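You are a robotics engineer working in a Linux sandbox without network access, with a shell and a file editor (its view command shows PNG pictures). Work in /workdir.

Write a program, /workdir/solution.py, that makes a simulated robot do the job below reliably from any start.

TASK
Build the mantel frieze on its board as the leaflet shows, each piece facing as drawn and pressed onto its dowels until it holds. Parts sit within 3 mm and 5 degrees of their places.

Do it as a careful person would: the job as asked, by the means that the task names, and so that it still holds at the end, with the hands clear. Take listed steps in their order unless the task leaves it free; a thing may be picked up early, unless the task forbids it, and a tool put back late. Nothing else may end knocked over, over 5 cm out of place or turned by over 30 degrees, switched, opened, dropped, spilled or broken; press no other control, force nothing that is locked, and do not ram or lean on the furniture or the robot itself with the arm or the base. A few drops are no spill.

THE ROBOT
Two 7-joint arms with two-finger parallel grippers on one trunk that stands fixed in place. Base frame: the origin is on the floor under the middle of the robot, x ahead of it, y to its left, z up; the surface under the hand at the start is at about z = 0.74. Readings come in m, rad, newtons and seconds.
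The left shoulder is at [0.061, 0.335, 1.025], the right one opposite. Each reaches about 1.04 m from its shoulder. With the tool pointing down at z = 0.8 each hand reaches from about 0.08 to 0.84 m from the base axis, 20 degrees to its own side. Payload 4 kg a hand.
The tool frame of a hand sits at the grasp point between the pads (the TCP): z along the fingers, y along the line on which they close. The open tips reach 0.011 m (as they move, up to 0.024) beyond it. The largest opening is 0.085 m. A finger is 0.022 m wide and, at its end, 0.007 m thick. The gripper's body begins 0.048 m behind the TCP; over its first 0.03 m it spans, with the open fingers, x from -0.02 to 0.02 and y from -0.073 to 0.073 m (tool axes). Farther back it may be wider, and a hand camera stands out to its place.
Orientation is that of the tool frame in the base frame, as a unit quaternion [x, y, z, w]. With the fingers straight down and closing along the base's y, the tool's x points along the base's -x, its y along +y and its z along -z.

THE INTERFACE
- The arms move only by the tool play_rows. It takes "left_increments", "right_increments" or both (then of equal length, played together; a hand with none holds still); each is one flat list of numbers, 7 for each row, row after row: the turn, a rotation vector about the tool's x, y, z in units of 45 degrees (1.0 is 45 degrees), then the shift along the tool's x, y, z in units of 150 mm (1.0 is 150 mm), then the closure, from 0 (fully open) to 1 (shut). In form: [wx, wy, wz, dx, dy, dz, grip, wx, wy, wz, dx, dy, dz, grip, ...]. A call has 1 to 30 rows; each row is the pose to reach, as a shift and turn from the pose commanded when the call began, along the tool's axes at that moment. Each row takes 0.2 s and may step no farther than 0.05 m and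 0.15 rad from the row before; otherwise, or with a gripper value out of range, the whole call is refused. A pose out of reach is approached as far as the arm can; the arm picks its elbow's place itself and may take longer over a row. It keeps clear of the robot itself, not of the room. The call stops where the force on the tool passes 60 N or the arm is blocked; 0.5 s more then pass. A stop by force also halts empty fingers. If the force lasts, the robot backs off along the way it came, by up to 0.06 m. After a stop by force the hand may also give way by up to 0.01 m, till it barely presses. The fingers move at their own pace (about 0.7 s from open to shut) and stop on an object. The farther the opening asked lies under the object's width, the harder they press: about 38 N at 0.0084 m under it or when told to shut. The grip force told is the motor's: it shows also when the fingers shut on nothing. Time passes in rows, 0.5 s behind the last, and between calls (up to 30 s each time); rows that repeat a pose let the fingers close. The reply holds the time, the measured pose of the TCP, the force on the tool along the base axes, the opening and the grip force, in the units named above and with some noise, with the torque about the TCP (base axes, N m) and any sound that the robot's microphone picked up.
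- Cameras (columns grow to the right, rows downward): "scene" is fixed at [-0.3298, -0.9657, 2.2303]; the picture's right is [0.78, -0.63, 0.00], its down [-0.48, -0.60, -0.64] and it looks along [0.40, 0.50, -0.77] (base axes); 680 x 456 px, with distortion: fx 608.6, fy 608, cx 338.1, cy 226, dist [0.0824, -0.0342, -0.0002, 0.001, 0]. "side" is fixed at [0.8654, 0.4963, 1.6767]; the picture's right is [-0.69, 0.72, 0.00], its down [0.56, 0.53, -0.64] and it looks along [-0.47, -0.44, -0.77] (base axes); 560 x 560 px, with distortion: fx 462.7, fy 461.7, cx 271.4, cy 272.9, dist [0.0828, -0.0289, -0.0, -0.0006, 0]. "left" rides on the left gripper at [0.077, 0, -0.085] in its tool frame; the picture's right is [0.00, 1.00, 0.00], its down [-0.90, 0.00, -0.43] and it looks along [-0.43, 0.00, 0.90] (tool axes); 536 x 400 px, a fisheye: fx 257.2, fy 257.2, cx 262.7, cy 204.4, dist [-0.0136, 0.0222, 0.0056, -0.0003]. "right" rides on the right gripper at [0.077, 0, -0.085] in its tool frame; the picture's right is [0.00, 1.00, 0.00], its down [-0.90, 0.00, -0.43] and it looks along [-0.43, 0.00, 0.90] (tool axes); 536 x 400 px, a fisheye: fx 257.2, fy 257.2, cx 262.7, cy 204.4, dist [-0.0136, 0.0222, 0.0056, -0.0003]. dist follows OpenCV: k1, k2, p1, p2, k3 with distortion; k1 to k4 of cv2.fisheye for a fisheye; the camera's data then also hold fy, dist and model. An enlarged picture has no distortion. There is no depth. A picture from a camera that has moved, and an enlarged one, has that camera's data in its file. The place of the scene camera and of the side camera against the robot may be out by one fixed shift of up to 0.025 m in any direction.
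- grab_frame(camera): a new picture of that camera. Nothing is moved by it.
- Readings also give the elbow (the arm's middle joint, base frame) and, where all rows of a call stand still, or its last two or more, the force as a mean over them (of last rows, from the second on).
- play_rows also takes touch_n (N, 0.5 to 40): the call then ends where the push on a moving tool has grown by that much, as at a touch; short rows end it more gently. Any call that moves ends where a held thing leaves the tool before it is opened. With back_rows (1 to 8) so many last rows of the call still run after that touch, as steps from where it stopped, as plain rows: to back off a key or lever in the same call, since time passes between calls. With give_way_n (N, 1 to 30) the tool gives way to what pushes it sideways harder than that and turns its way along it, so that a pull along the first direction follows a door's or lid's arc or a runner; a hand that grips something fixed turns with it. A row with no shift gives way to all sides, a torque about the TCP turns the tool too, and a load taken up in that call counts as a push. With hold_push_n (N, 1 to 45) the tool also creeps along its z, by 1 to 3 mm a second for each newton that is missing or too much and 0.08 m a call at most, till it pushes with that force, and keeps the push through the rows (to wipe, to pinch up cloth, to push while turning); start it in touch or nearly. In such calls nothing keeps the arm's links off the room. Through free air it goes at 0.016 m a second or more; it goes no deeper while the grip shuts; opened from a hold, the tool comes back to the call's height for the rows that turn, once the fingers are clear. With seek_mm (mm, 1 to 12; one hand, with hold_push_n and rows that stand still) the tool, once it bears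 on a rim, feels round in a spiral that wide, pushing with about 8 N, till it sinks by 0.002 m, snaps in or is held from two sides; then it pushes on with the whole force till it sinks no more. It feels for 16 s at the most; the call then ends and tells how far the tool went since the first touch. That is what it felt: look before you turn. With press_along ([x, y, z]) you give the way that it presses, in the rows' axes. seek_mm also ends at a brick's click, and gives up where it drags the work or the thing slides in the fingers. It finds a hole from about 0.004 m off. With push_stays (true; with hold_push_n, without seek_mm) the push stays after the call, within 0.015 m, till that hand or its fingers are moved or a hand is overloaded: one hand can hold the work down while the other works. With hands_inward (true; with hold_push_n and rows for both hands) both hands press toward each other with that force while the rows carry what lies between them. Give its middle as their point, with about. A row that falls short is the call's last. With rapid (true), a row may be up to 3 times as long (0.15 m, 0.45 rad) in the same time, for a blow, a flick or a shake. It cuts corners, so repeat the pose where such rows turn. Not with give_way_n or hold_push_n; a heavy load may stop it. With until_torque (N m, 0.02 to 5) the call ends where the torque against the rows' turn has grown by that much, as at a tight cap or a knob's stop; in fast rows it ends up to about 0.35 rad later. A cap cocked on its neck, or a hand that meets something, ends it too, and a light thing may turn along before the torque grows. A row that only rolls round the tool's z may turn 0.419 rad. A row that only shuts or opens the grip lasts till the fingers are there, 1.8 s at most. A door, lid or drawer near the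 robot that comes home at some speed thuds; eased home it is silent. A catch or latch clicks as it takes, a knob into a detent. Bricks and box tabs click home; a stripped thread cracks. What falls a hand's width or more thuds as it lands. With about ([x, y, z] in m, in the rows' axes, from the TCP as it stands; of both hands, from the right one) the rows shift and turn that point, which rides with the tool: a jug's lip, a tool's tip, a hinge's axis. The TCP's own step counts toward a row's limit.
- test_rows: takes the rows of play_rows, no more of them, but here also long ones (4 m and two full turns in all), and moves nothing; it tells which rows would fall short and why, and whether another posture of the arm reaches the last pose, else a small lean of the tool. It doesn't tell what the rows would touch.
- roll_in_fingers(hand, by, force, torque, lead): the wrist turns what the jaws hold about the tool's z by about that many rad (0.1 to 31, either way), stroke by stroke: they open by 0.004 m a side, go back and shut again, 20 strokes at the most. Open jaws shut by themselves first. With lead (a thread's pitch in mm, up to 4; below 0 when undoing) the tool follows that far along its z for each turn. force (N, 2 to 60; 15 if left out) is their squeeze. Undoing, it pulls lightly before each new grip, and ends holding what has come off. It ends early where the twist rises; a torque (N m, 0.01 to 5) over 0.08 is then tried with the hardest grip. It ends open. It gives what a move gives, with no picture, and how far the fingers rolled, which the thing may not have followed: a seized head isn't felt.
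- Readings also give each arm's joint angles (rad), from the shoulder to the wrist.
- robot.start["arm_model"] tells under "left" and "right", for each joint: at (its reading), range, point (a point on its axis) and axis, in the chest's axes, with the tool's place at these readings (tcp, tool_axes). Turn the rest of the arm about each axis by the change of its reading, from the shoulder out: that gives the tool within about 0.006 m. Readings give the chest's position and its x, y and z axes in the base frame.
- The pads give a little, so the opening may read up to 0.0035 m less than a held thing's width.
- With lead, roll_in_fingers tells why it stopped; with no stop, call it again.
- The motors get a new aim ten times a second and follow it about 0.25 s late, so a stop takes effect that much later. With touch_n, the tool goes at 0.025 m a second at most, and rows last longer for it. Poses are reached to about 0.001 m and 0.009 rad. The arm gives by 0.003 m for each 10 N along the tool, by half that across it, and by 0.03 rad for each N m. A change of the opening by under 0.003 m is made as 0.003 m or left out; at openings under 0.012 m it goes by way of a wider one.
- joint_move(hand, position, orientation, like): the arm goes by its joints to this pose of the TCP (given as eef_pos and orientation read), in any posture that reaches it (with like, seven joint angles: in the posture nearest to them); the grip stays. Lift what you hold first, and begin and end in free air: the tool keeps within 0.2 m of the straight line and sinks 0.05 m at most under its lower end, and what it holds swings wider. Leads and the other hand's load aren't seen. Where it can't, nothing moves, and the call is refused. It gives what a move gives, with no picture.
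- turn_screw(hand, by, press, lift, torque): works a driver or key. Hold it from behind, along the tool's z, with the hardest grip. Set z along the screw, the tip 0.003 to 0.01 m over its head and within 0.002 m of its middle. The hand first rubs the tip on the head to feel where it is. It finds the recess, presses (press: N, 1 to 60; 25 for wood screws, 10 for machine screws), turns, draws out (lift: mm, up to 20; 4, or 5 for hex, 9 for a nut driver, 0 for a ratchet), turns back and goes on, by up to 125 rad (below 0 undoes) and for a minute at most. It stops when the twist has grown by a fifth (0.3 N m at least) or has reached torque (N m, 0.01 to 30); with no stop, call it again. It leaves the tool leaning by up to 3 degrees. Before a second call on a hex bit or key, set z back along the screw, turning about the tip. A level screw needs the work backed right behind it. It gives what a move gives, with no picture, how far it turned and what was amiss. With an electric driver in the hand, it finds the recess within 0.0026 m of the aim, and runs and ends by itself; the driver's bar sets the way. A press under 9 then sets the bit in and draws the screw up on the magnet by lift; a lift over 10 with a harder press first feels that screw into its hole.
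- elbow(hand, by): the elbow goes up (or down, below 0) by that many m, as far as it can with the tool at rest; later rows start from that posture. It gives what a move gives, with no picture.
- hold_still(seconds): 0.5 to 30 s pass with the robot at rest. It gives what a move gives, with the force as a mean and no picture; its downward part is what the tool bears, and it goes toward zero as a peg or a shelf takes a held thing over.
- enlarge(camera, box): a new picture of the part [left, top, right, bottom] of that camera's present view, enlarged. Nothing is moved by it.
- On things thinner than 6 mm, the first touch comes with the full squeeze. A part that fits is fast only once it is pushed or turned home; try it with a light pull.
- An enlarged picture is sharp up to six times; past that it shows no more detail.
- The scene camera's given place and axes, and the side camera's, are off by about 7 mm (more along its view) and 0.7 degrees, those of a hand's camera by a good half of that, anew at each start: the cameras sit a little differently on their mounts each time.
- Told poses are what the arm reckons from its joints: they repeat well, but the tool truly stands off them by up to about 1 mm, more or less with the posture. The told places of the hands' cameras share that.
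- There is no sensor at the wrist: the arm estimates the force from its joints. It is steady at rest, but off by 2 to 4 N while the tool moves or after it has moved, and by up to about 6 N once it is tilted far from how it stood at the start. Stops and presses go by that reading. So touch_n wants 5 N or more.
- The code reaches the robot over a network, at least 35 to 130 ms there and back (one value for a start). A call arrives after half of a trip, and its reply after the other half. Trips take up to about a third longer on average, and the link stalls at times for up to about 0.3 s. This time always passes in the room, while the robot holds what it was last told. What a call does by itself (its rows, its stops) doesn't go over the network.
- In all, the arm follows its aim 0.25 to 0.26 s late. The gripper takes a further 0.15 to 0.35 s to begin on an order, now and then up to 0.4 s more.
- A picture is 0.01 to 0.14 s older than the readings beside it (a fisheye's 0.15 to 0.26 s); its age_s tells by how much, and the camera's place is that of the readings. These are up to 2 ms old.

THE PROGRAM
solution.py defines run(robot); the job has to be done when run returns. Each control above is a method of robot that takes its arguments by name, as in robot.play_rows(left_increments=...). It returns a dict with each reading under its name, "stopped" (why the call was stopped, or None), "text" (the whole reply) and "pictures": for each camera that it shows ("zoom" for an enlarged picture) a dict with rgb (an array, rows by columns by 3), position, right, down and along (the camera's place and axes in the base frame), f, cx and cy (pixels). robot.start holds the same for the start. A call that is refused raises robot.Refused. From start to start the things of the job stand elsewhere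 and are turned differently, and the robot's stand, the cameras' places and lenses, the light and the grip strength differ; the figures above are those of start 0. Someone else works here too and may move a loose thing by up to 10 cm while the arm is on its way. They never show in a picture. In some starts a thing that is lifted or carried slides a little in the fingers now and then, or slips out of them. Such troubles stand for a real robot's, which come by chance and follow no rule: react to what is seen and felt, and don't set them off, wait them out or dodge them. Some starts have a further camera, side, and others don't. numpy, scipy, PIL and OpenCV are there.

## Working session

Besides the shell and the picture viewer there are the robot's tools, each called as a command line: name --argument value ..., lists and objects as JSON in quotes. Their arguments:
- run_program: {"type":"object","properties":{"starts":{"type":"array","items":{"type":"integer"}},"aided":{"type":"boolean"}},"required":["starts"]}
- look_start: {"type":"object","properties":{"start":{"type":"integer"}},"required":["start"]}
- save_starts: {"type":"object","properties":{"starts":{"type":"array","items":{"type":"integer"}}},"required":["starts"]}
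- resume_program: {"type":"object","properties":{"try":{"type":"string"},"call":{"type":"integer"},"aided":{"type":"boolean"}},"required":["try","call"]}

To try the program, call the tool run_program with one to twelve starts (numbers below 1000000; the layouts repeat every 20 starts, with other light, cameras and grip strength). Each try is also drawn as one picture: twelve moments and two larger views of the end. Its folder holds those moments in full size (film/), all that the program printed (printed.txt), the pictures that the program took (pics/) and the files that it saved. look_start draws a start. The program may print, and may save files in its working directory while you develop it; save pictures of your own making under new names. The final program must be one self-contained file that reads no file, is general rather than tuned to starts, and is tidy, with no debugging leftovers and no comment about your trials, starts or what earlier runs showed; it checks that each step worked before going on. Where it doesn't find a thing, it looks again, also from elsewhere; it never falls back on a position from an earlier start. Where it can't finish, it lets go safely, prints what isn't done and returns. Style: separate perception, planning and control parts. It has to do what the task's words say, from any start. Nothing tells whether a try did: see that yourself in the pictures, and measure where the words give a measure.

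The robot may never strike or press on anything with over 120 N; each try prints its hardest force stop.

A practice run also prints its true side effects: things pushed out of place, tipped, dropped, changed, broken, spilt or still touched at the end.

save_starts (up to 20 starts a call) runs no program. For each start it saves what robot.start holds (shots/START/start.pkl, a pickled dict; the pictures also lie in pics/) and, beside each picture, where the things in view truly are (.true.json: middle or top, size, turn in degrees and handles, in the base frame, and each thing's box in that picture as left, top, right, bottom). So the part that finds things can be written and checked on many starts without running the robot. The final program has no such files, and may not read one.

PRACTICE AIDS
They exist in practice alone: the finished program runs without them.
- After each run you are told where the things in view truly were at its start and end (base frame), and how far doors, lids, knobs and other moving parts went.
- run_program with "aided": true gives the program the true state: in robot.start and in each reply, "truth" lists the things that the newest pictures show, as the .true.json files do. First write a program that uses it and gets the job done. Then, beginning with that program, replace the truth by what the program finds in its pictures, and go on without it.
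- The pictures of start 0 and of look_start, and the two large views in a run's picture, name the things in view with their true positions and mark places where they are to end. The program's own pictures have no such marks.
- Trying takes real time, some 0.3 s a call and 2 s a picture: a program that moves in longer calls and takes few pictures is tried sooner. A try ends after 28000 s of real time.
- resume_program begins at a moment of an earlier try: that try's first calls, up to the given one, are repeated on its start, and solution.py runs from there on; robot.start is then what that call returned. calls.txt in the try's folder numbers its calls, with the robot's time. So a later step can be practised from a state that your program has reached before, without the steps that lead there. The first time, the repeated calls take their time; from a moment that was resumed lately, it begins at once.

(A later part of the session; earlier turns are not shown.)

```bash
cd /workdir && cat src/45_plan.py
```

```text
# ======================================================================================
# Planning, part 2: grips, and the moves that bring a piece to its place
# ======================================================================================

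FINGER_SLACK = 8 * MM       # the fingers open this much wider than the piece
LIFT = shift(z=46 * MM)     # every grip must also be in reach this far up
STAND_OFF = shift(z=-0.1)   # along the tool: from where a hand comes in to take over from the other
STEEPEST = 62 * DEG         # the most that a gripping hand may lean
CLEAR_SIGHT = np.array([-np.sin(7 * DEG), 0, np.cos(7 * DEG)])      # from the camera, past the fingers
VIEWING_ATTITUDES = np.array([hand_pose((0, 0, 0), yaw * DEG, pitch * DEG) @ turn(EX, roll * DEG)
                              for yaw in range(0, 360, 15) for pitch in range(-57, 44, 10)
                              for roll in range(-40, 41, 10)])


def tilt_of(tools):
    return np.arccos(np.clip(-tools[..., 2, 2], -1, 1))


def fingertips_on(point, yaw, pitch):
    """The tool's pose when its shut fingertips bear on this point of a level face."""
    tool = hand_pose((0, 0, 0), yaw, pitch)
    return shift(*point - tool[:3, :3] @ (0.011 * np.sign(pitch), 0, finger_reach(0.0))) @ tool


class Grips:
    """The ways to hold one kind of piece: tool poses in the piece's frame, widths and costs.
    The cost is infinite for a grip that will not do for lifting."""

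    def __init__(self, kind):
        self.groups, poses, costs = [], [], []
        for axis, extra in kind.pinches.items():
            width = kind.high[axis] - kind.low[axis]
            tools, cost = self._across(kind, axis, width)
            if not len(tools):
                continue
            throat = finger_reach(width) - (0.052 if width < 0.035 else 0.046)
            knuckles = (-0.019, -width / 2, -0.06), (0.019, width / 2, throat)
            palm = Boxes([(np.eye(4), [*hand_boxes(width)[6:], knuckles])])
            free = palm.gaps(tools, Boxes([(np.eye(4), kind.boxes)]), 5 * MM) > 3 * MM
            self.groups.append((width, len(poses) + np.arange(free.sum())))
            poses.extend(tools[free])
            costs.extend(cost[free] + extra)
        self.poses, self.costs = np.array(poses), np.array(costs)
        self.widths = np.concatenate([np.full(len(members), width) for width, members in self.groups])

    @staticmethod
    def _across(kind, axis, width):
        """Grips that close along this axis; they cost more the less they cover and the farther off centre."""
        closing, first, second = np.roll(np.eye(3), -axis, 0)
        low, high = np.clip(kind.boxes[0], -0.06, 0.06)
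        low[axis] = high[axis] = kind.middle[axis]
        face = np.array(list(itertools.product(*[np.arange(a + 0.5 * MM, b, MM) if b > a else [a]
                                                 for a, b in zip(low, high)])))
        floors = np.unique([-rest[2, :3].round(6) + 0.0 for rest in kind.all_rests], axis=0)
        angles, gaps = np.arange(0, 360, 10), [1.7, 5.5, 10, 18, 27]        # gaps: under the fingertips
        offsets = [0] if kind is ROSETTE else [0, 3.5, -3.5, 7, -7, 12, -12, 18, -18]
        if kind.is_long:
            angles, gaps = np.arange(0, 360, 7.5), gaps + [8.7, 14, 29]
            offsets = [0, 6, -6, 12, -12, 19, -19, 27, -27]
        tools, costs = [], []
        for angle, offset in itertools.product(angles * DEG, offsets):
            along = np.cos(angle) * first + np.sin(angle) * second
            across = np.cross(closing, along)
            line = (low + high) / 2 + offset * MM * across
            drops = [((kind.hull.corners @ down).max() - line @ down - 0.011 * abs(across @ down), down)
                     for down in floors if along @ down > np.cos(STEEPEST)]
            depths = {round((drop - gap * MM) / (along @ down), 4) for drop, down in drops for gap in gaps}
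            for depth in depths:
                tip = line + depth * along
                behind = (tip - face) @ along
                held = (np.abs((face - tip) @ across) < 0.011) & (behind > 0) & (behind < 0.036)
                if held.sum() < (70 if kind.is_long else 40):
                    continue
                lever = face[held].mean(0) - kind.middle
                cost = (2.0 * max(1 - held.sum() / 240, 0) ** 1.5
                        + (lever[1] / 0.016 if kind.is_long else np.linalg.norm(lever) / 0.018) ** 2)
                on_slope = kind is CORNICE and axis == 2 and (face[held, 0] > CORNICE_CREST).sum() < 8
                for side in (1, -1) if cost < 2.5 else ():
                    axes = np.c_[side * across, side * closing, along]
                    tools.append(pose(axes, tip - finger_reach(width) * along))
                    costs.append(np.inf if on_slope else cost + 2.5 * (held.sum() < 70))
        return np.array(tools), np.array(costs)


class Move:
    """One arm takes a piece from one pose to another: a slot, a spot on the table, or the other hand."""

    def __init__(self, piece, arm, start, hold, width, goal, slot):
        self.piece, self.arm, self.start, self.goal, self.slot = piece, arm, start, goal, slot
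        self.hold, self.width = hold, width     # the tool's pose in the piece's frame; the width gripped
        self.onward = None                      # the other hand's move


class Planner:
    """Chooses grips, moves and poses of the hands, from the scene as it is believed to be."""

    REGRIP_COST = 2.5

    def __init__(self, scene, arms):
        self.scene, self.arms = scene, arms
        self.grips = {kind: Grips(kind) for kind in LEAFLET_ORDER}
        self.failures = []      # (arm, tool pose) that did not work

    def _other(self, arm):
        return self.arms[1 - self.arms.index(arm)]

    def _strain(self, arm, tools, lifts=(np.eye(4), LIFT)):
        """The arm's strain at these poses, and a penalty near those that have failed."""
        strain = np.mean([arm.reach.strain(lift @ tools) for lift in lifts], 0)
        for failed, tool in self.failures:
            if failed is arm:
                strain = strain + 2.0 * ((np.linalg.norm(tools[..., :3, 3] - tool[:3, 3], axis=-1) < 0.03)
                                         & ((tools[..., :3, :3] * tool[:3, :3]).sum((-1, -2)) > 2.85))
        return strain

    def _rate(self, grips, places, obstacles=None, easy_tilt=38 * DEG):
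        """Cost of each arm and grip at each of these poses, which differ only by level moves."""
        costs = np.full((len(places), len(self.arms), len(grips.poses)), np.inf, np.float32)
        for width, members in grips.groups:
            hand = Boxes([(np.eye(4), hand_boxes(width, FINGER_SLACK))])
            tools = places[0] @ grips.poses[members]
            clear = hand.lowest(tools) > self.scene.table_height + 1.0 * MM
            members = members[clear & (tilt_of(tools) < STEEPEST)]
            tools = np.array(places)[:, None] @ grips.poses[members]
            cost = np.stack([self._strain(arm, tools) for arm in self.arms], 1)
            cost += (tilt_of(tools[0]) / easy_tilt) ** 2
            if obstacles is not None:
                in_reach = np.isfinite(cost).any(1)
                gaps = np.zeros(in_reach.shape)
                gaps[in_reach] = hand.gaps(tools[in_reach], obstacles, 5 * MM)
                cost += np.where(gaps < 1.0 * MM, np.inf, 0.5 * (1 - gaps / (5 * MM)) ** 2)[:, None]
            costs[:, :, members] = cost
        return costs.reshape(len(places), -1)

    def _rolls(self, grips, places):
        """The wrist's roll for each arm and grip at each of these poses."""
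        tools = np.array(places)[:, None] @ grips.poses
        return np.concatenate([arm.reach.posture(tools)[3] for arm in self.arms], 1)

    def _spots(self, piece, obstacles):
        """Free spots on the table: some that both arms reach best, some roomy ones near the piece,
        and for a strip those in the narrow lanes straight ahead."""
        points = Grid(self.scene.table_outline.min(0), self.scene.table_outline.max(0), 0.015,
                      self.scene.table_height + 0.008).points.reshape(-1, 3)
        local = np.einsum("pni,nij->pnj", points[:, None] - obstacles.middles, obstacles.axes)
        room = np.linalg.norm(np.maximum(np.abs(local) - obstacles.halves, 0), axis=2).min(1)
        room = np.minimum(room, self.scene.inside_table(points) - 0.015)
        stretch = np.array([np.hypot(*(points - arm.reach.shoulder).T[:2]) for arm in self.arms])
        detour = np.linalg.norm(points - piece.middle, axis=1)
        wishes = [(stretch.max(0), 0.04, 0.03), (stretch.max(0), 0.07, 0.05),
                  (detour + np.abs(stretch.min(0) - 0.5), 0.07, 0.07)]
        if piece.kind.is_long:
            wishes.append((np.abs(points[:, 1]), 0.02, 0.014))
        spots = []
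        for order, least, spacing in wishes:
            order = np.where(room > least, order, np.inf)
            for _ in range(12):
                best = order.argmin()
                if np.isfinite(order[best]):
                    spots.append((points[best], 1.5 * detour[best] + max(0.08 - room[best], 0) / 0.06))
                    order[np.linalg.norm(points - points[best], axis=1) < spacing] = np.inf
        return spots

    def _stages(self, piece, obstacles, rests):
        """Poses to set a piece down in, with their costs: one pair of arrays for each way to rest."""
        kind, spots = piece.kind, self._spots(piece, obstacles)
        body, yaws = Boxes([(np.eye(4), kind.boxes)]), heading(self.scene.board) + np.arange(12) * 30 * DEG
        for rest in rests if spots else ():
            places = np.array([shift(*spot[:2], self.scene.table_height) @ turn(EZ, yaw) @ rest
                               for spot, _ in spots for yaw in yaws])
            corners = np.swapaxes(places[:, :3, :3] @ kind.hull.corners.T, 1, 2) + places[:, None, :3, 3]
            on_table = self.scene.inside_table(corners).min(1) > 0.015
            free = on_table & (body.gaps(places, obstacles, 0.02) > 0.012)
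            if free.any():
                yield places[free], np.repeat([extra for _, extra in spots], 12)[free]

    def clearance(self, arm, places):
        """Room round the hand that lets go of its load at each of these poses."""
        hand = Boxes([(np.eye(4), hand_boxes(arm.width, FINGER_SLACK))])
        return hand.gaps(places @ arm.hold, self.scene.obstacles(without=arm.load), 5 * MM)

    def resting_place(self, arm):
        """A pose on the table in which the arm can leave its load as it now holds it, or None."""
        piece, hand = arm.load, Boxes([(np.eye(4), hand_boxes(arm.width, FINGER_SLACK))])
        tools = np.array(piece.kind.all_rests) @ arm.hold
        rest = piece.kind.all_rests[np.argmin(tilt_of(tools) + np.maximum(-hand.lowest(tools), 0) / (5 * MM))]
        for places, costs in self._stages(piece, self.scene.obstacles(without=piece), [rest]):
            tools = places @ arm.hold
            costs = costs + self._strain(arm, tools) + 0.4 * turn_between(arm.aim, tools)
            costs[self.clearance(arm, places) < 3 * MM] = np.inf
            if np.isfinite(costs.min()):
                return places[costs.argmin()]
        return None

    def _takings(self, piece, obstacles):
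        """Cost of each arm and grip at the piece as it lies, with a row for each of its symmetries."""
        grips = self.grips[piece.kind]
        costs = [self._rate(grips, [piece.pose @ symmetry], obstacles) for symmetry in piece.kind.symmetries]
        return np.concatenate(costs) + np.tile(grips.costs, len(self.arms))

    def _move(self, piece, takings, choice, goal, slot=None):
        grips = self.grips[piece.kind]
        arm, grip = divmod(choice, len(grips.poses))
        start = piece.pose @ piece.kind.symmetries[takings[:, choice].argmin()]
        return Move(piece, self.arms[arm], start, grips.poses[grip], grips.widths[grip], goal, slot)

    def crowding(self, piece):
        """The loose pieces that lie close to this one, the closest first."""
        body = Boxes([(np.eye(4), piece.kind.boxes)])
        gaps = {other: body.gaps(piece.pose[None], Boxes([(other.pose, other.kind.boxes)]), 0.06)[0]
                for other in self.scene.loose if other is not piece}
        return sorted((other for other in gaps if gaps[other] < 0.04), key=gaps.get)

    def move_aside(self, piece, crowded):
        """A move that leaves the piece on the table, well away from the crowded one, or None."""
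        obstacles, grips = self.scene.obstacles(without=piece), self.grips[piece.kind]
        takings, rest = self._takings(piece, obstacles), piece.kind.nearest_rest(piece.pose)
        room = [(crowded.pose, [(crowded.kind.low - 0.03, crowded.kind.high + 0.03)])]
        for places, extras in self._stages(piece, self.scene.obstacles(piece, room), [rest]):
            extras = extras + 0.4 * turn_between(piece.pose, places)
            best = np.argsort((self._rate(grips, places) + takings.min(0)).min(1) + extras)[:20]
            costs = self._rate(grips, places[best], obstacles) + takings.min(0) + extras[best, None]
            stage, choice = np.unravel_index(costs.argmin(), costs.shape)
            if np.isfinite(costs[stage, choice]):
                return self._move(piece, takings, choice, places[best[stage]])
        return None

    def next_move(self, piece):
        """The first move of the cheapest way to bring the piece to a free slot, or None."""
        kind, obstacles = piece.kind, self.scene.obstacles(without=piece)
        grips = self.grips[kind]
        gripping = np.tile(grips.costs, len(self.arms))
        ends = [(self.scene.board @ slot @ symmetry, slot)
                for slot in self.scene.free_slots(kind) for symmetry in kind.symmetries]
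        takings = self._takings(piece, obstacles)
        at_end = self._rate(grips, [end for end, _ in ends], obstacles, 25 * DEG)
        first, last = takings.min(0), at_end.min(0)
        cost = (first + last).min()
        if cost > self.REGRIP_COST + first.min() + (last + gripping).min():
            rest = kind.nearest_rest(piece.pose)
            further = kind.rests if rest[2, 2] < -0.5 else [kind.rests[0], rest]
            for rests, count in ((kind.rests[:1], 1), (further, 3)):
                staged = self._by_stages(piece, obstacles, rests, count, first, last, cost)
                if staged:
                    return self._move(piece, takings, *staged)
                if np.isfinite(cost):
                    break
        if not np.isfinite(cost):
            return None
        spins = (self._rolls(grips, piece.pose @ kind.symmetries)[:, None]
                 - self._rolls(grips, [end for end, _ in ends]))
        costs = takings[:, None] + at_end + (0.3 if kind.is_long else 0.1) * np.abs(spins)
        _, end, choice = np.unravel_index(costs.argmin(), costs.shape)
        return self._move(piece, costs[:, end], choice, *ends[end])

    def _by_stages(self, piece, obstacles, rests, count, first, last, ceiling):
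        """First grip and first stage of the best way by up to so many stages, if it beats the ceiling.

        Grips at a stage are only checked against the obstacles once a best way leads through it."""
        grips = self.grips[piece.kind]
        gripping = np.tile(grips.costs, len(self.arms)).astype(np.float32)
        groups = list(self._stages(piece, obstacles, rests))
        if not groups:
            return None
        stages, extras = map(np.concatenate, zip(*groups))
        costs = np.concatenate([self._rate(grips, places) for places, _ in groups])
        extras = extras + self.REGRIP_COST
        checked = set()
        while len(checked) < 150:
            onward, levels = last, []
            for _ in range(count):
                from_stage = (costs + (gripping + onward)).min(1) + extras
                levels.append((onward, from_stage))
                onward = np.minimum(last, (costs + from_stage[:, None].astype(np.float32)).min(0))
            choice = grip = (first + onward).argmin()
            if not first[choice] + onward[choice] < ceiling - 1e-3:
                return None
            chain = []
            for onward, from_stage in levels[::-1]:
                stage = (costs[:, grip] + from_stage).argmin()
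                if last[grip] <= costs[stage, grip] + from_stage[stage]:
                    break
                chain.append(stage)
                grip = (costs[stage] + gripping + onward).argmin()
            if checked.issuperset(chain):
                return choice, stages[chain[0]]
            for stage in set(chain) - checked:
                costs[stage] = self._rate(grips, [stages[stage]], obstacles)[0]
                checked.add(stage)
        return None

    def handover(self, piece):
        """A move that stands a toppled piece up by passing it from hand to hand, or None.
        A strip that lies upside down is first laid on its side."""
        kind, obstacles = piece.kind, self.scene.obstacles(without=piece)
        grips, takings = self.grips[kind], self._takings(piece, obstacles)
        if piece.pose[2, 2] > 0.7 or not np.isfinite(takings).any():
            return None
        sides = [rest for rest in kind.rests[::-1] if abs(rest[2, 2]) < 0.1]
        rests = sides if kind.is_long and piece.pose[2, 2] < -0.7 else kind.rests[:1]
        for places, extras in self._stages(piece, obstacles, rests):
            some = np.argsort(self._rate(grips, places).min(1) + extras)[:150:5]
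            leavings = self._rate(grips, places[some], obstacles) + extras[some, None]
            first, last = takings.min(0).reshape(2, -1), leavings.min(0).reshape(2, -1) + grips.costs
            ways = [(*way, giver) for giver, arm in enumerate(self.arms)
                    for way in self._meetings(kind, arm, first[giver], last[1 - giver], obstacles)]
            if ways:
                _, give, take, symmetry, meeting, giver = min(ways, key=lambda way: way[0])
                move = self._move(piece, takings, giver * len(grips.poses) + give, meeting)
                stage = some[leavings[:, (1 - giver) * len(grips.poses) + take].argmin()]
                move.onward = Move(piece, self.arms[1 - giver], meeting, symmetry @ grips.poses[take],
                                   grips.widths[take], places[stage] @ inverse(symmetry), None)
                return move
        return None

    def _meetings(self, kind, giver, first, last, obstacles):
        """Pairs of grips that keep clear of each other, each as (cost, the giver's grip, the taker's grip,
        the symmetry that this goes with, the piece's pose in the air)."""
        grips, taker, table = self.grips[kind], self._other(giver), self.scene.table_height
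        body = Boxes([(np.eye(4), kind.boxes)])
        spots = np.array([shift(x, 0, table + 0.17) @ turn(EZ, yaw)
                          for x in (0.38, 0.45, 0.52) for yaw in np.arange(24) * 15 * DEG])
        gives = np.argsort(first)[:np.isfinite(first).sum()]
        for give in gives[::len(gives) // 80 + 1]:
            giving = Boxes([(grips.poses[give], hand_boxes(grips.widths[give], FINGER_SLACK))])
            for (width, members), symmetry in itertools.product(grips.groups, kind.symmetries):
                members = members[np.isfinite(last[members])]
                tools = symmetry @ grips.poses[members]
                gaps = Boxes([(np.eye(4), hand_boxes(width, FINGER_SLACK))]).gaps(tools, giving, 0.02)
                costs = np.where(gaps > 8 * MM, last[members] - gaps / 0.01, np.inf)
                if not np.isfinite(costs).any():
                    continue
                holds = grips.poses[give], tools[costs.argmin()]
                places = spots @ tipped_onto(holds[0][:3, 2] + holds[1][:3, 2]) @ shift(*-kind.middle)
                hands = [(giver, places @ holds[0]), (taker, places @ holds[1])]
                apart = sum(arm.reach.wrist(tool)[:, 1] * arm.side for arm, tool in hands)
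                strain = sum(self._strain(arm, tool, (np.eye(4),)) + arm.reach.strain(tool @ STAND_OFF)
                             for arm, tool in hands)
                room = np.minimum(body.gaps(places, obstacles, 0.1), body.lowest(places) - table)
                strain = np.where((apart > 0.25) & (room > 0.03), strain - 4 * apart - 15 * room, np.inf)
                if np.isfinite(strain).any():
                    yield (first[give] + costs.min() + strain.min(), give, members[costs.argmin()], symmetry,
                           places[strain.argmin()])

    def _slides(self, piece, obstacles, height):
        """Level ways, with their costs, along which a piece that is held down at this height can be slid
        without tipping over or meeting anything; each way is an array of shifts."""
        kind, body = piece.kind, Boxes([(np.eye(4), piece.kind.boxes)])
        for direction in np.c_[circle(1, 24), np.zeros(24)] @ turn(EZ, heading(self.scene.board))[:3, :3].T:
            footing = ((kind.high - kind.low) / 2 / (np.abs(direction @ piece.pose[:3, :3]) + 1e-6)).min()
            way = np.array([shift(*direction * length) for length in np.arange(11) * 0.01])
            gaps = body.gaps(way @ piece.pose, obstacles, 0.04)
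            inside = np.array([self.scene.inside_table(apply(place, kind.hull.corners)).min()
                               for place in way @ piece.pose])
            free = (gaps > min(gaps[0], 5 * MM) - 0.3 * MM) & (inside > min(inside[0], 0.015) - 0.3 * MM)
            for end in (3, 6, 10):
                if footing > 0.6 * height and free[:end + 1].all():
                    gripping = self._takings(Piece(kind, way[end] @ piece.pose), obstacles).min()
                    yield min(gripping, 10) + 0.1 * end - gaps[end] / 0.02, way[:end + 1]

    def pull(self, piece):
        """A move that slides a piece, by any grip at all, to where there is room for a firm one, or None."""
        obstacles, grips = self.scene.obstacles(without=piece), self.grips[piece.kind]
        if not np.isfinite(self._rate(grips, [piece.pose], obstacles)).any():
            return None
        tips = apply(piece.pose, grips.poses[:, :3, 3] + grips.poses[:, :3, 2] * 0.02)
        gripping = np.tile(tips[:, 2] / 0.01 + np.linalg.norm(tips - piece.middle, axis=1) / 0.02, 2)
        for _, way in sorted(self._slides(piece, obstacles, 0.0), key=lambda slide: slide[0]):
            costs = self._rate(grips, way @ piece.pose, obstacles).max(0) + gripping
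            if np.isfinite(costs.min()):
                return self._move(piece, costs[None], costs.argmin(), way[-1] @ piece.pose)
        return None

    def drag(self, piece):
        """Arm, pose and shift for shut fingertips to slide a piece to where it can be gripped, or None."""
        obstacles, hand = self.scene.obstacles(without=piece), Boxes([(np.eye(4), hand_boxes(0.0))])
        top = np.r_[piece.middle[:2], apply(piece.pose, piece.kind.hull.corners)[:, 2].max()]
        tools = np.array([fingertips_on(top, yaw * DEG, pitch * DEG)
                          for yaw in range(0, 360, 15) for pitch in range(-50, 51, 10)])
        slides = self._slides(piece, obstacles, top[2] - self.scene.table_height)
        for _, way in sorted(slides, key=lambda slide: slide[0]):
            room = np.min([hand.gaps(step @ shift(z=-3 * MM) @ tools, obstacles, 0.01) for step in way], 0)
            costs = np.array([self._strain(arm, tools) + self._strain(arm, way[-1] @ tools)
                              for arm in self.arms])
            costs += np.where(room > 2 * MM, (tilt_of(tools) / (25 * DEG)) ** 2 - room / 0.01, np.inf)
            arm, best = np.unravel_index(costs.argmin(), costs.shape)
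            if np.isfinite(costs[arm, best]):
                return self.arms[arm], tools[best], way[-1]
        return None

    def press_pose(self, piece, offset):
        """Arm and pose whose shut fingertips bear on the crown of a piece that is home, or None."""
        kind, hand = piece.kind, Boxes([(np.eye(4), hand_boxes(0.0))])
        tools, costs = [], []
        for yaw, pitch, aside in itertools.product(np.arange(24) * 15 * DEG, np.arange(-40, 41, 8) * DEG,
                                                   np.array([0, 2, 4, 6]) * MM):
            if not pitch or aside <= 2 * MM:
                point = kind.crown + np.r_[offset, 0] + kind.away * aside * EX
                tools.append(piece.pose @ fingertips_on(point, yaw, pitch))
                costs.append((pitch / (20 * DEG)) ** 2 + 0.3 * bool(pitch) + aside / 0.01)
        tools = np.array(tools)
        gaps = hand.gaps(tools, self.scene.obstacles(without=piece), 4 * MM)
        clear = hand.gaps(shift(z=2 * MM) @ tools, Boxes([(piece.pose, kind.boxes)]), 2 * MM) > 1.0 * MM
        costs = np.where(clear & (gaps > 1.2 * MM), costs + (1 - gaps / (4 * MM)) ** 2, np.inf)
        costs = np.array([costs + self._strain(arm, tools) + 3 * np.linalg.norm(arm.aim[:3, 3] - piece.middle)
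                          + 0.4 * turn_between(arm.aim, tools) for arm in self.arms])
        arm, best = np.unravel_index(costs.argmin(), costs.shape)
        return (self.arms[arm], tools[best]) if np.isfinite(costs[arm, best]) else None

    def viewpoint(self, arm, target, distance, sight=-EZ, attitude=None, wide=None):
        """Cost and pose of a hand that sees the target from about that distance and direction.

        It may be asked to keep near an attitude, or to lay the picture's width along a line."""
        tools = VIEWING_ATTITUDES.copy()
        sights = tools[:, :3, :3] @ CLEAR_SIGHT
        tools[:, :3, 3] = target - distance * sights - tools[:, :3, :3] @ arm.mount[:3, 3]
        costs = (self._strain(arm, tools, (np.eye(4),)) + 2 * np.linalg.norm(target - arm.reach.shoulder)
                 + (np.arccos(np.clip(sights @ unit(np.asarray(sight)), -1, 1)) / (14 * DEG)) ** 2)
        costs += 0.4 * turn_between(arm.aim, tools) if attitude is None else 2 * turn_between(attitude, tools)
        if wide is not None:
            costs += 12 * (1 - (tools[:, :3, 1] @ wide) ** 2)
        order = np.argsort(costs)[:min(300, np.isfinite(costs).sum())]
        hand = Boxes([(np.eye(4), hand_boxes(arm.opening))])
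        obstacles = self._obstacles_for(arm) if self._other(arm).load else self.scene.obstacles()
        free = order[hand.gaps(tools[order], obstacles, 0.03) > 0.025]
        return (costs[free[0]], tools[free[0]]) if len(free) else (np.inf, None)

    def clear_above(self, arm):
        """The lowest pose straight over the hand's at which the fingers can open and shut freely."""
        hand = Boxes([(np.eye(4), [box for opening in np.linspace(0, max(arm.width, arm.opening), 5)
                                   for box in hand_boxes(opening)[:4]])])
        tools = np.array([shift(z=height) @ arm.aim for height in np.arange(0, 0.1, 0.005)])
        free = hand.gaps(tools, self.scene.obstacles(), 0.01) > 0.006
        return tools[free.argmax() if free.any() else -1]

    def _obstacles_for(self, arm):
        """The things on the table, and the other hand."""
        other = self._other(arm)
        room = hand_boxes(other.opening) + np.array([-0.015, 0.015])[:, None]
        return self.scene.obstacles(arm.load, [(other.aim, room)])

    def route(self, arm, goal):
        """Rows that lead straight up, across just over everything on the way, and straight down."""
        carried = [(inverse(arm.hold), arm.load.kind.boxes)] if arm.load else []
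        widths = (arm.width,) if arm.load else (arm.width, arm.opening)
        body = Boxes([(np.eye(4), hand_boxes(width)) for width in widths] + carried)
        obstacles = self._obstacles_for(arm)
        way = arm.reach.sweep(arm.aim, goal, arm.joints[6])
        lowest = body.lowest(np.array(way))
        best, best_gap = None, -np.inf
        for floor in self.scene.table_height + np.array([0.04, 0.052, 0.066, 0.085, 0.12, 0.18, 0.28, 0.33]):
            across = [arm.reach.pulled_in(shift(z=max(floor - low, 0)) @ tool)
                      for tool, low in zip(way, lowest)]
            dense = across[:1] + [tool for a, b in zip(across, across[1:]) for tool in straight(a, b, 0.012)]
            gap = body.gaps(np.array(dense), obstacles, 0.011).min()
            if gap > best_gap + 1e-4:
                best, best_gap = across, gap
            if gap > 0.0105:
                break
        rows = straight(arm.aim, best[0], 0.015) + best[:1]
        for a, b in zip(best, best[1:]):
            rows += straight(a, b, 0.045, turn_step=0.14)
        return rows + best[-1:] + straight(best[-1], goal, 0.015)
```

```bash
cd /workdir && sed -n 280,380p src/70_job.py; cat src/60_control.py
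```

```text
    def over(self, tool):
        """The pose that the fingers come down from: above, and square to the line they close on."""
        return shift(*self.HOVER * unit(EZ - tool[2, 1] * tool[:3, 1])) @ tool

    def approach(self, arm, tool, width):
        self.scout.make_ready(arm)
        arm.opening = min(width + FINGER_SLACK, MAX_OPENING)
        self.scout.go(arm, self.over(tool))

    def grasp(self, arm, piece, tool, width):
        self.body.glide(arm, tool, step=0.005, touch_n=9)
        if np.linalg.norm(arm.pose[:3, 3] - tool[:3, 3]) > 3 * MM:
            self.planner.failures.append((arm, tool))
            raise Setback(f"the fingers met something on their way to the {piece.kind.name}")
        self.body.set_fingers(arm, 0.0)
        if not -3.5 * MM < arm.width - width < 2 * MM:
            self.planner.failures.append((arm, tool))
            raise Setback(f"the fingers did not close on the {piece.kind.name} as they should")
        arm.load, arm.hold, arm.load_width = piece, inverse(piece.pose) @ tool, width

    def check_load(self, arm):
        arm.load.pose = arm.pose @ inverse(arm.hold)
        if arm.width < arm.load_width - 4.5 * MM:
            raise Setback(f"the {arm.load.kind.name} slipped in the fingers")

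    def reach_for(self, move):
        """Bring the open fingers just over the piece, by a last look at it; returns the pose to grip in."""
        arm, piece = move.arm, move.piece
        grip = inverse(piece.pose) @ move.start @ move.hold
        self.approach(arm, piece.pose @ grip, move.width)
        if not track(self.scene, self.body.look_ahead(arm, self.CLOSE), piece):
            raise Setback(f"the {piece.kind.name} is not where it was")
        piece.pose = piece.pose @ grip @ inverse(move.hold)
        self.body.glide(arm, self.over(piece.pose @ move.hold), rest=0)
        return piece.pose @ move.hold

    def pick(self, move):
        arm, piece = move.arm, move.piece
        self.grasp(arm, piece, self.reach_for(move), move.width)
        piece.askew = False
        self.body.glide(arm, shift(z=self.HOVER) @ arm.aim, step=0.012, rest=0)
        self.check_load(arm)

    def ease_off(self, arm):
        """Take back the part of a downward move that only loaded the arm."""
        overtravel = arm.pose[2, 3] - arm.aim[2, 3]
        if overtravel > 1.5 * MM:
            self.body.glide(arm, shift(z=overtravel - 0.5 * MM) @ arm.aim, rest=0)

    def release(self, arm):
        """Open the fingers a little, and draw them up off the piece."""
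        arm.load = None
        self.body.set_fingers(arm, arm.width + FINGER_SLACK)
        self.body.glide(arm, self.over(arm.aim), step=0.012, rest=0)

    def sight_load(self, arm, at_board, observer=None, may_have_slid=False):
        """Measure the load's pose, and the board's beside it; returns the arm's own view."""
        scene, piece = self.scene, arm.load
        self.check_load(arm)
        views = [self.body.look_ahead(arm, self.CLOSE)]
        tool = views[0].tool
        if at_board:
            scene.set_board(board_in_view(scene, views[0], arm.board, piece.middle))
        if observer:
            end = piece.middle + piece.pose[:3, 1] * 0.19 * np.sign(piece.pose[1, 1] * observer.side)
            view = self.body.look(observer, end + box_corners((-0.06, -0.06, -0.05), (0.06, 0.06, 0.03)))
            views.append(tied_to_board(scene, view, observer.board, end))
        fit = locate_held(scene, views, piece, tool, may_have_slid)
        if fit.support < FOUND and not may_have_slid:
            fit = locate_held(scene, views, piece, tool, True)
        if fit.support < FOUND:
            raise Setback(f"the {piece.kind.name} does not lie in the fingers as it should")
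        piece.pose, arm.hold = fit.pose, inverse(fit.pose) @ tool
        return views[0]

    def carry(self, arm, goal):
        self.scout.go(arm, goal @ arm.hold)
        self.check_load(arm)

    def shift_load(self, arm, goal, **options):
        """A short move that takes the load from its measured pose to the goal."""
        self.body.glide(arm, goal @ inverse(arm.load.pose) @ arm.aim, step=0.008, **options)
        self.check_load(arm)

    def set_down(self, arm, goal):
        piece = arm.load
        self.carry(arm, shift(z=self.HOVER) @ goal)
        self.sight_load(arm, False, may_have_slid=True)
        self.shift_load(arm, shift(z=self.HOVER) @ goal, rest=0)
        self.shift_load(arm, shift(z=-1 * MM) @ goal, touch_n=8)
        if piece.middle[2] - apply(goal, piece.kind.middle)[2] > 5 * MM:
            self.scene.blocked.append((goal, piece.kind.boxes))
            self.scene.is_stale = True
            raise Setback(f"something is in the way under the {piece.kind.name}")
        piece.pose = shift(*(piece.middle - apply(goal, piece.kind.middle))[:2]) @ goal
        self.release(arm)

    def pass_on(self, move):
        """Carry the load to where the other hand takes it, and draw back."""
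        giver, taker, piece = move.arm, move.onward.arm, move.piece
        self.carry(giver, move.goal)
# ======================================================================================
# Control, part 1: the arms, through the robot's calls
# ======================================================================================

class Setback(Exception):
    """A step did not work out; the job goes on from a fresh look."""


class GiveUp(Exception):
    """The job cannot be finished."""


TROUBLES = (Setback, ValueError, IndexError, cv2.error)     # a picture may also defeat the arithmetic


class Arm:
    """One arm: its readings, the pose it was last told to take, its camera and its load."""

    def __init__(self, name, start):
        self.name = name
        self.side = 1 if name == "left" else -1
        self.read(start)
        self.aim = self.pose
        self.opening = MAX_OPENING
        self.load, self.hold = None, None       # the piece in the fingers; the tool's pose in its frame
        self.load_width = 0.0
        self.lens = start["pictures"][name]
        self.told_mount = inverse(self.pose) @ told_camera_pose(self.lens)
        self.mount = self.told_mount
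        self.table_warmth = 0.0
        self.board = None                       # the board's pose as this arm reckons it
        self.reach = Reach(start["arm_model"][name], start)
        self.home = hand_pose((0.35, 0.62 * self.side, 1.0), np.pi)

    def read(self, reply):
        rotation = Rotation.from_quat(reply[self.name + "_orientation"]).as_matrix()
        self.pose = pose(rotation, reply[self.name + "_eef_pos"])
        self.force = np.array(reply.get(self.name + "_mean force", reply[self.name + "_force"]))
        self.width = reply[self.name + "_gripper_width"]
        self.joints = np.array(reply[self.name + "_joint angles"])

    def rows(self, poses):
        """These poses, and the present opening, in the form that play_rows takes."""
        back, closure = inverse(self.aim), float(np.clip(1 - self.opening / MAX_OPENING, 0, 1))
        twists = [to_twist(back @ p) for p in poses]
        return [float(v) for t in twists for v in (*t[3:] / (np.pi / 4), *t[:3] / 0.15, closure)]

    def lens_box(self, points):
        """The part of the fisheye picture that holds these points."""
        x, y, z = apply(inverse(self.pose @ self.mount), points).T
        radius = np.hypot(x, y) + 1e-9
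        angle = np.arctan2(radius, z)
        bent = angle * np.polyval([*self.lens["dist"][::-1], 1], angle ** 2) * self.lens["f"] / radius
        pixels = np.c_[x * bent + self.lens["cx"], y * bent + self.lens["cy"]]
        size = np.array(self.lens["rgb"].shape[1::-1])
        low = np.clip(pixels.min(0), 0, size - 40)
        return [int(v) for v in (*low, *np.clip(pixels.max(0), low + 39, size - 1))]

    def blockers(self, tool, margin, count=None):
        return [(tool, Convex(box_corners(*box)), margin) for box in hand_boxes(self.width)[:count]]


class Body:
    """Both arms.  A path is a list of tool poses in the base frame, one for each row."""

    def __init__(self, robot):
        self.robot = robot
        self.arms = [Arm(name, robot.start) for name in ("left", "right")]
        self.snapped = False        # a piece has been heard to snap home

    def other(self, arm):
        return self.arms[1 - self.arms.index(arm)]

    def _call(self, control, **arguments):
        try:
            reply = getattr(self.robot, control)(**arguments)
        except self.robot.Refused as refusal:
            raise Setback(f"the robot refused a call: {refusal}")
        self.snapped |= "snap" in str(reply.get("heard", ""))
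        return reply

    def _move(self, arm, goal, pressing, control, **arguments):
        """One call that moves the arm toward the goal; False if the robot stopped it early."""
        reply = self._call(control, **arguments)
        for each in self.arms:
            each.read(reply)
        miss = to_twist(inverse(goal) @ arm.pose)
        # Rows count from the pose that the robot commands; the reading tells a part of how that has drifted.
        share = 0 if pressing else 0.4 if np.linalg.norm(miss[:3]) < 1.5 * MM else 0.8
        arm.aim = arm.pose if reply["stopped"] else goal @ from_twist(share * miss)
        if arm.load and "left the tool" in str(reply["stopped"]):
            raise Setback(f"the {arm.load.kind.name} slipped out of the fingers")
        return not reply["stopped"]

    def play(self, arm, path, pressing=False, **options):
        """Play the path; False if the robot stopped it early."""
        while path:
            path = straight(arm.aim, path[0], 0.048, turn_step=0.145) + path[1:]
            part, path = path[:20], path[20:]
            rows = {arm.name + "_increments": arm.rows(part)}
            if not self._move(arm, part[-1], pressing, "play_rows", **rows, **options):
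                return False
        return True

    def change_posture(self, arm, joints):
        """Keep the hand's pose, with the joints as near to these angles as can be."""
        self._move(arm, arm.aim, False, "joint_move", hand=arm.name, position=arm.aim[:3, 3].tolist(),
                   orientation=Rotation.from_matrix(arm.aim[:3, :3]).as_quat().tolist(), like=list(joints))

    def glide(self, arm, goal, step=0.02, rest=2, **options):
        return self.play(arm, straight(arm.aim, goal, step) + [goal] * rest, **options)

    def set_fingers(self, arm, opening):
        arm.opening = min(opening, MAX_OPENING)
        self.play(arm, [arm.aim], pressing=True)

    def look(self, arm, points, margin=1.0 * MM):
        """An enlarged picture round these points; the view also tells where the tool was."""
        picture = self._call("enlarge", camera=arm.name, box=arm.lens_box(points))["pictures"]["zoom"]
        tool, other = told_camera_pose(picture) @ inverse(arm.told_mount), self.other(arm)
        tool[:3, 3] = arm.pose[:3, 3]       # the picture has the finer attitude, the arm the truer position
        hands = arm.blockers(tool, margin, 7) + other.blockers(other.pose, margin)
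        view = View(picture, tool @ arm.mount, hands)
        view.tool = tool
        view.warmth -= arm.table_warmth
        return view

    def look_ahead(self, arm, field, margin=1.0 * MM):
        """A picture of a field that is given in the camera's own frame."""
        return self.look(arm, apply(arm.pose @ arm.mount, field), margin)
```

```bash
cd /workdir && cat hooks.py | head -220
```

```text
# ---------------- development only ----------------
import pickle,time,os,traceback
np.set_printoptions(precision=4,suppress=True,linewidth=170)
def tw(T): return ' '.join(f'{v:.1f}' for v in to_twist(T)*[1e3,1e3,1e3,57.3,57.3,57.3])
class Counter:
    def __init__(s,robot): s.r=robot; s.n=0; s.start=robot.start; s.Refused=robot.Refused; s.last=robot.start; s.truth=None
    def __getattr__(s,k):
        def f(**a):
            r=getattr(s.r,k)(**a); s.n+=1
            if 'time' in r and 'left_eef_pos' in r: s.last=r
            if r.get('stopped') or r.get('heard'): log('   !',str(r.get('stopped')).replace('the force on the tool changed by as much as was asked; the commanded pose now lies on the row\'s line, as far along as the tool got','touch'),r.get('heard'))
            if k=='joint_move': log('   joint_move',a['hand'],r[a['hand']+'_joint angles'])
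            return r
        return f
T0=time.time(); ROBOT=None; VIEWS=[]
def log(*a):
    with open('log.txt','a') as f: print(f'[{ROBOT.n} {ROBOT.last["time"]:.0f}s {time.time()-T0:.0f}]',*a,file=f)
def hook(owner,name,after=None,before=None):
    old=owner[name] if isinstance(owner,dict) else getattr(owner,name)
    def new(*a,**k):
        if before: before(*a,**k)
        r=old(*a,**k)
        if after: after(r,*a,**k)
        return r
    owner.__setitem__(name,new) if isinstance(owner,dict) else setattr(owner,name,new)
G=globals()
def ki(k): return LEAFLET_ORDER.index(k)
def rest_i(p): return [i for i,r in enumerate(p.kind.rests) if any(np.allclose(r@s,p.kind.nearest_rest(p.pose)) for s in p.kind.symmetries)][0]
def pname(p): return f'{p.kind.name[:4]}{rest_i(p)}({p.middle[0]:.3f},{p.middle[1]:.3f},{heading(p.pose@inverse(p.kind.nearest_rest(p.pose)))/DEG:.0f}) {p.score:.2f}'+(f' ASKEW z{p.middle[2]:.3f} up{p.pose[2,:3].round(2)}' if p.askew else '')
def state(job):
    sc=job.scene
    return dict(scene=(sc.table_height,sc.table_outline,sc.board,sc.stand),focus=job.focus,
        pieces=[(ki(p.kind),p.pose,p.score,None if p.slot is None else [i for i,s in enumerate(p.kind.slots) if s is p.slot][0],p.holds,p.inspected,p.askew) for p in sc.pieces],
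        arms=[{k:v for k,v in a.__dict__.items() if k not in('reach','load','lens','home')} for a in job.body.arms])
def restore(job,st):
    sc=job.scene; sc.table_height,sc.table_outline,sc.board,sc.stand=st['scene']; job.focus=st['focus']
    for k,T,score,slot,holds,insp,*rest in st['pieces']:
        p=Piece(LEAFLET_ORDER[k],T,score); p.slot=None if slot is None else p.kind.slots[slot]; p.holds,p.inspected=holds,insp; p.askew=bool(rest and rest[0]); sc.pieces.append(p)
    for a,d in zip(job.body.arms,st['arms']): d.pop('home',0); a.__dict__.update(d)
def on_look(v,body,arm,*a,**k):
    v.call=ROBOT.n; VIEWS.append(dict(call=ROBOT.n,arm=arm.name,state=state(JOB),camera=v.camera,tool=v.tool,f=v.f,cx=v.centre[0],cy=v.centre[1],jpg=cv2.imencode('.png',v.rgb,[cv2.IMWRITE_PNG_COMPRESSION,1])[1],load=[JOB.scene.pieces.index(x.load) if x.load else None for x in body.arms]))
    with open('views.pkl','ab') as f: pickle.dump(VIEWS.pop(),f)
hook(Body,'look',on_look)
hook(G,'solve_mount',lambda r,views,fits,m,b: log('mount',tw(inverse(m)@r[0]),'board',tw(r[1]),f'rms {r[2]:.2f}',[len(f.matches[0].points)//2 for f in fits]))
hook(G,'refresh',lambda r,sc,*a,**k: log('refresh',[sum(p.kind is k for p in sc.loose) for k in LEAFLET_ORDER],', '.join(map(pname,r))))
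LAST={}
hook(G,'along_fresh_edge',lambda r,*a: log('fresh edge',r and pname(r)))
hook(G,'read_profile',lambda r,sc,p,*a: log('profile',pname(p),f'share {r:.2f}'))
hook(G,'read_holes',lambda r,sc,v,p: log('holes',v.call,r,pname(p),'was',LAST['was']),lambda sc,v,p: LAST.update(was=pname(p)))
hook(G,'fit_on_table',lambda r,*a,**k: LAST.update(fit=r))
hook(G,'fit_freely',lambda r,*a,**k: LAST.update(fit=r))
hook(G,'search_window',lambda r,sc,maps,kind,c,*a: log('  window',c,r and f'{r.support:.2f} {r.evidence:.3f} {tw(r.pose)}'))
hook(G,'add_fallen',lambda r,sc,views,kind,point,outward=EY: log('SEARCH',[v.call for v in views],ki(kind),tuple(point.round(3).tolist()),tuple(outward.round(2).tolist()),'->',r and pname(r)))
hook(G,'track',lambda r,sc,v,p: log('track',r,f'{LAST["fit"].support:.2f}',tw(inverse(LAST['p'])@LAST['fit'].pose)),lambda sc,v,p: LAST.update(p=p.pose))
hook(G,'board_in_view',lambda r,sc,v,guess,focus,*a,**k: LAST.update(b=LAST.get('b','')+' B '+tw(shift(*-focus)@r@inverse(guess)@shift(*focus))))
def on_held(r,sc,views,p,tool,search):
    d=inverse(sc.board)@r.pose; s=min(p.kind.slots,key=lambda s:abs(s[1,3]-d[1,3])); d=min((inverse(s)@d@y for y in p.kind.symmetries),key=lambda d:abs(heading(d)))
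    slide=inverse(tool)@r.pose@inverse(p.pose)@tool
    if np.linalg.norm(slide[:3,3])>3*MM or turn_between(np.eye(4),slide)>3.5*DEG: SLIDES.append(ROBOT.n)
    log(f'  held {r.support:.2f} slide',tw(slide),'| at',tw(d),'|',LAST.pop('b',''))
hook(G,'locate_held',on_held)
hook(Planner,'next_move',lambda m,pl,p: m and log(f'MOVE {p.kind.name} {m.arm.name} w{m.width*1e3:.0f} tilt {tilt_of(m.start@m.hold)/DEG:.0f}/{tilt_of(m.goal@m.hold)/DEG:.0f}', 'to',m.goal[:3,3].round(3),'slot' if m.slot is not None else 'stage','q',m.arm.joints[:3]))
def on_play(r,body,arm,path,pressing=False,**k):
    m=to_twist(inverse(path[-1])@arm.pose)
    if r and not pressing and len(path)>6 and (np.linalg.norm(m[:3])>4*MM or np.linalg.norm(m[3:])>2*DEG):
        log('   MISS',arm.name,tw(inverse(path[-1])@arm.pose),'goal',path[-1][:3,3],'z',path[-1][:3,2],'x',path[-1][:3,0],'post',np.array(arm.reach.posture(path[-1])),'q',arm.joints,ROBOT.last['text'][:220].replace('\n',' | '))
hook(Body,'play',on_play)
def on_glide(r,body,arm,path,pressing=False,**k):
    if pressing and len(path)>1: LAST['push']=LAST.get('push','')+f' {arm.pose[2,3]*1e3:.1f}:{arm.force[0]:.0f},{arm.force[1]:.0f},{arm.force[2]:.0f}'
hook(Body,'play',on_glide)
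hook(Handler,'push',lambda r,h,arm,tool: log('  push',h.body.snapped,arm.name,f'tilt {tilt_of(tool)/DEG:.0f} z0 {tool[2,3]*1e3:.1f}',LAST.pop('push','')))
hook(Handler,'slide_on',lambda r,h,arm,goal: log('  slide',LAST['push'].count(':')>1 and (STUCK.append(ROBOT.n) or 'STUCK') or '',LAST.pop('push','')),lambda h,arm,goal: LAST.pop('push',''))
hook(G,'board_rise',lambda r,*a: (log(f'  board rise {r*1e3:.1f}'),SETBACKS.append((ROBOT.n,f'redo {r*1e3:.0f}'))))
hook(Planner,'move_aside',lambda m,pl,p,c: log('ASIDE',pname(p),m and (m.arm.name,m.goal[:3,3].round(3),round(heading(m.goal)/DEG))))
STUCK=[]
hook(G,'fit_shape',lambda r,*a,**k: LAST.update(shape=r))
hook(G,'is_in_place',lambda r,sc,v,p: log('  review',r,p.kind.name[:4],round(p.slot[1,3],2),f"{LAST['shape'].support:.2f} {sum(m.length for m in LAST['shape'].matches):.2f}",tw(inverse(p.pose)@LAST['shape'].pose)))
hook(Planner,'drag',lambda r,pl,p: (log('DRAG',pname(p),r and (r[0].name,tw(r[1]),tw(r[2]))),SETBACKS.append((ROBOT.n,'drag'))))
hook(Planner,'pull',lambda m,pl,p: (log('PULL',pname(p),m and (m.arm.name,tw(m.hold),tw(m.goal@inverse(m.start)))),m and SETBACKS.append((ROBOT.n,'pull'))))
hook(Handler,'pull',lambda r,h,m: log('  pulled',pname(m.piece)))
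hook(Handler,'drag',lambda r,h,p: log('  dragged',LAST.pop('push','')))
hook(Planner,'handover',lambda m,pl,p: log('HANDOVER',pname(p),m and (m.arm.name,f'w{m.width*1e3:.0f}/{m.onward.width*1e3:.0f}',tw(m.goal),'holds',tw(m.hold),'|',tw(m.onward.hold),'to',tw(m.onward.goal))))
hook(Handler,'grasp',lambda r,h,arm,*a: h.body.other(arm).load and log('  both hold',arm.width,arm.force,h.body.other(arm).force))
hook(Handler,'release',before=lambda h,arm: log('  release',LAST.pop('push','')))
hook(Handler,'pick',lambda r,h,m: log(f'  picked w{m.arm.width*1e3:.1f}',m.arm.force))
def checkpoint(job,kind):
    pickle.dump(state(job),open(f'state{ROBOT.n}.pkl','wb')); log('== checkpoint',kind.name)
hook(Job,'move_one',before=checkpoint)
hook(Scout,'take_bearings',lambda r,s,*a: SETBACKS.append(''.join(str(sum(p.kind is k for p in s.scene.loose)) for k in LEAFLET_ORDER)))
hook(Scout,'survey_again',lambda r,s,*a: SETBACKS.append((ROBOT.n,'survey')))
SETBACKS=[]; SLIDES=[]
def short(t): return t.replace('the ','').replace(' of fingers','')[:60]
hook(Setback,'__init__',lambda r,s,*a: (log('SETBACK',*a,[round(x.width*1e3,1) for x in JOB.body.arms]),SETBACKS.append((ROBOT.n,short(str(a[0]))))))
hook(GiveUp,'__init__',lambda r,s,*a: (log('GIVEUP',*a),SETBACKS.append((ROBOT.n,'GIVEUP',short(str(a[0]))))))
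def guarded(old):
    def new(*a,**k):
        try: return old(*a,**k)
        except (ValueError,IndexError,cv2.error) as e: log(traceback.format_exc()); SETBACKS.append((ROBOT.n,'CRASH',repr(e))); raise
    return new
Job.step=guarded(Job.step); Job.recover=guarded(Job.recover)
PATIENCE=None; SEEK=None; RESUME=None; DROPS=0; DROP_KINDS=range(7); STOP=None; TIMES=1; ROLL=(0,0); WHEN=(0.2,1)
def dropping_carry(self,arm,goal,old=Handler.carry):
    k=ki(arm.load.kind); key=('dropped',len(self.scene.placed))
    if k in DROP_KINDS and RNG.random()<DROPS and LAST.get(key,0)<TIMES and np.abs((inverse(self.scene.board)@goal)[:2,3]).max()<0.2 and abs((inverse(self.scene.board)@goal)[0,3])<0.085 and goal[2,2]>0.99:
        LAST[key]=LAST.get(key,0)+1
        path=self.planner.route(arm,goal@arm.hold); n=max(2,int(len(path)*RNG.uniform(*WHEN)))
        if ROLL[1]:
            self.body.play(arm,path[:n]); P=arm.aim@inverse(arm.hold); m=apply(P,arm.load.kind.middle); a=RNG.uniform(*ROLL)*DEG*RNG.choice([-1,1])
            R=shift(*m)@turn(P[:3,1],a)@shift(*-m)@arm.aim; low=Boxes([(np.eye(4),hand_boxes(arm.width+0.02))]).lowest(R[None])[0]
            R=shift(z=max(0,self.scene.table_height+0.06-low))@R; self.body.glide(arm,R); path=[R]*8; n=4
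        self.body.play(arm,path[:max(n-3,1)]); piece,arm.load=arm.load,None
        part=path[max(n-3,1):n+3]; part=straight(arm.aim,part[0],0.045)+part[1:]; rows=np.reshape(arm.rows(part),(-1,7)); rows[1:,6]=max(0,1-(arm.width+0.02)/MAX_OPENING)
        self.body._move(arm,part[-1],False,'play_rows',**{arm.name+'_increments':rows.ravel().tolist()})
        piece.pose=part[-2 if len(part)>1 else -1]@inverse(arm.hold); arm.opening=arm.width+0.008; self.body.glide(arm,shift(z=0.03)@arm.aim)
        raise Setback('TEST DROP '+piece.kind.name[:4])
    old(self,arm,goal)
def on_route(rows,pl,arm,goal):
    body=Boxes([(np.eye(4),hand_boxes(arm.width))]+([(inverse(arm.hold),arm.load.kind.boxes)] if arm.load else []))
    g=body.gaps(np.array(rows),pl.scene.obstacles(arm.load),0.01)
    if g.min()<0.002: log('   ROUTE gap',(g*1e3).round().astype(int)); SETBACKS.append((ROBOT.n,f'gap {g.min()*1e3:.0f}')) if g[2:-2].size and g[2:-2].min()<0 else 0
hook(Planner,'route',on_route)
Handler.carry=dropping_carry
def run(robot):
    global ROBOT,JOB,RNG
    ROBOT=Counter(robot); RNG=np.random.default_rng()
    if RESUME:
        first=pickle.load(open(f'/workdir/runs/{RESUME[0]}/start.pkl','rb')); ROBOT.start=first; ROBOT.n=RESUME[1]
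    pickle.dump(dict(ROBOT.start),open('start.pkl','wb'))
    JOB=Job(ROBOT)
    if RESUME: restore(JOB,pickle.load(open(f'/workdir/runs/{RESUME[0]}/state{RESUME[1]}.pkl','rb')))
    if PATIENCE: Job.PATIENCE=PATIENCE
    if STOP: JOB.missing=lambda old=JOB.missing: old() if len(old())>18-STOP else []
    try:
        if SEEK: JOB.scout.seek(Piece(LEAFLET_ORDER[SEEK[0]],shift(*SEEK[1:3],0.74)@turn(EZ,SEEK[3]*DEG)))
        try: SETBACKS.append(JOB.build().replace('The frieze is built: every piece holds, and is seen in its place.','OK'))
        except GiveUp: pass
        JOB.clear_hands()
    except Exception as e: print(traceback.format_exc()[-2500:]); SETBACKS.append(('CRASH',repr(e)))
    print(f'{time.time()-T0:.0f}s END',sum(p.holds for p in JOB.scene.pieces),'hold;',SETBACKS,'slides',SLIDES,'stuck',STUCK)
```

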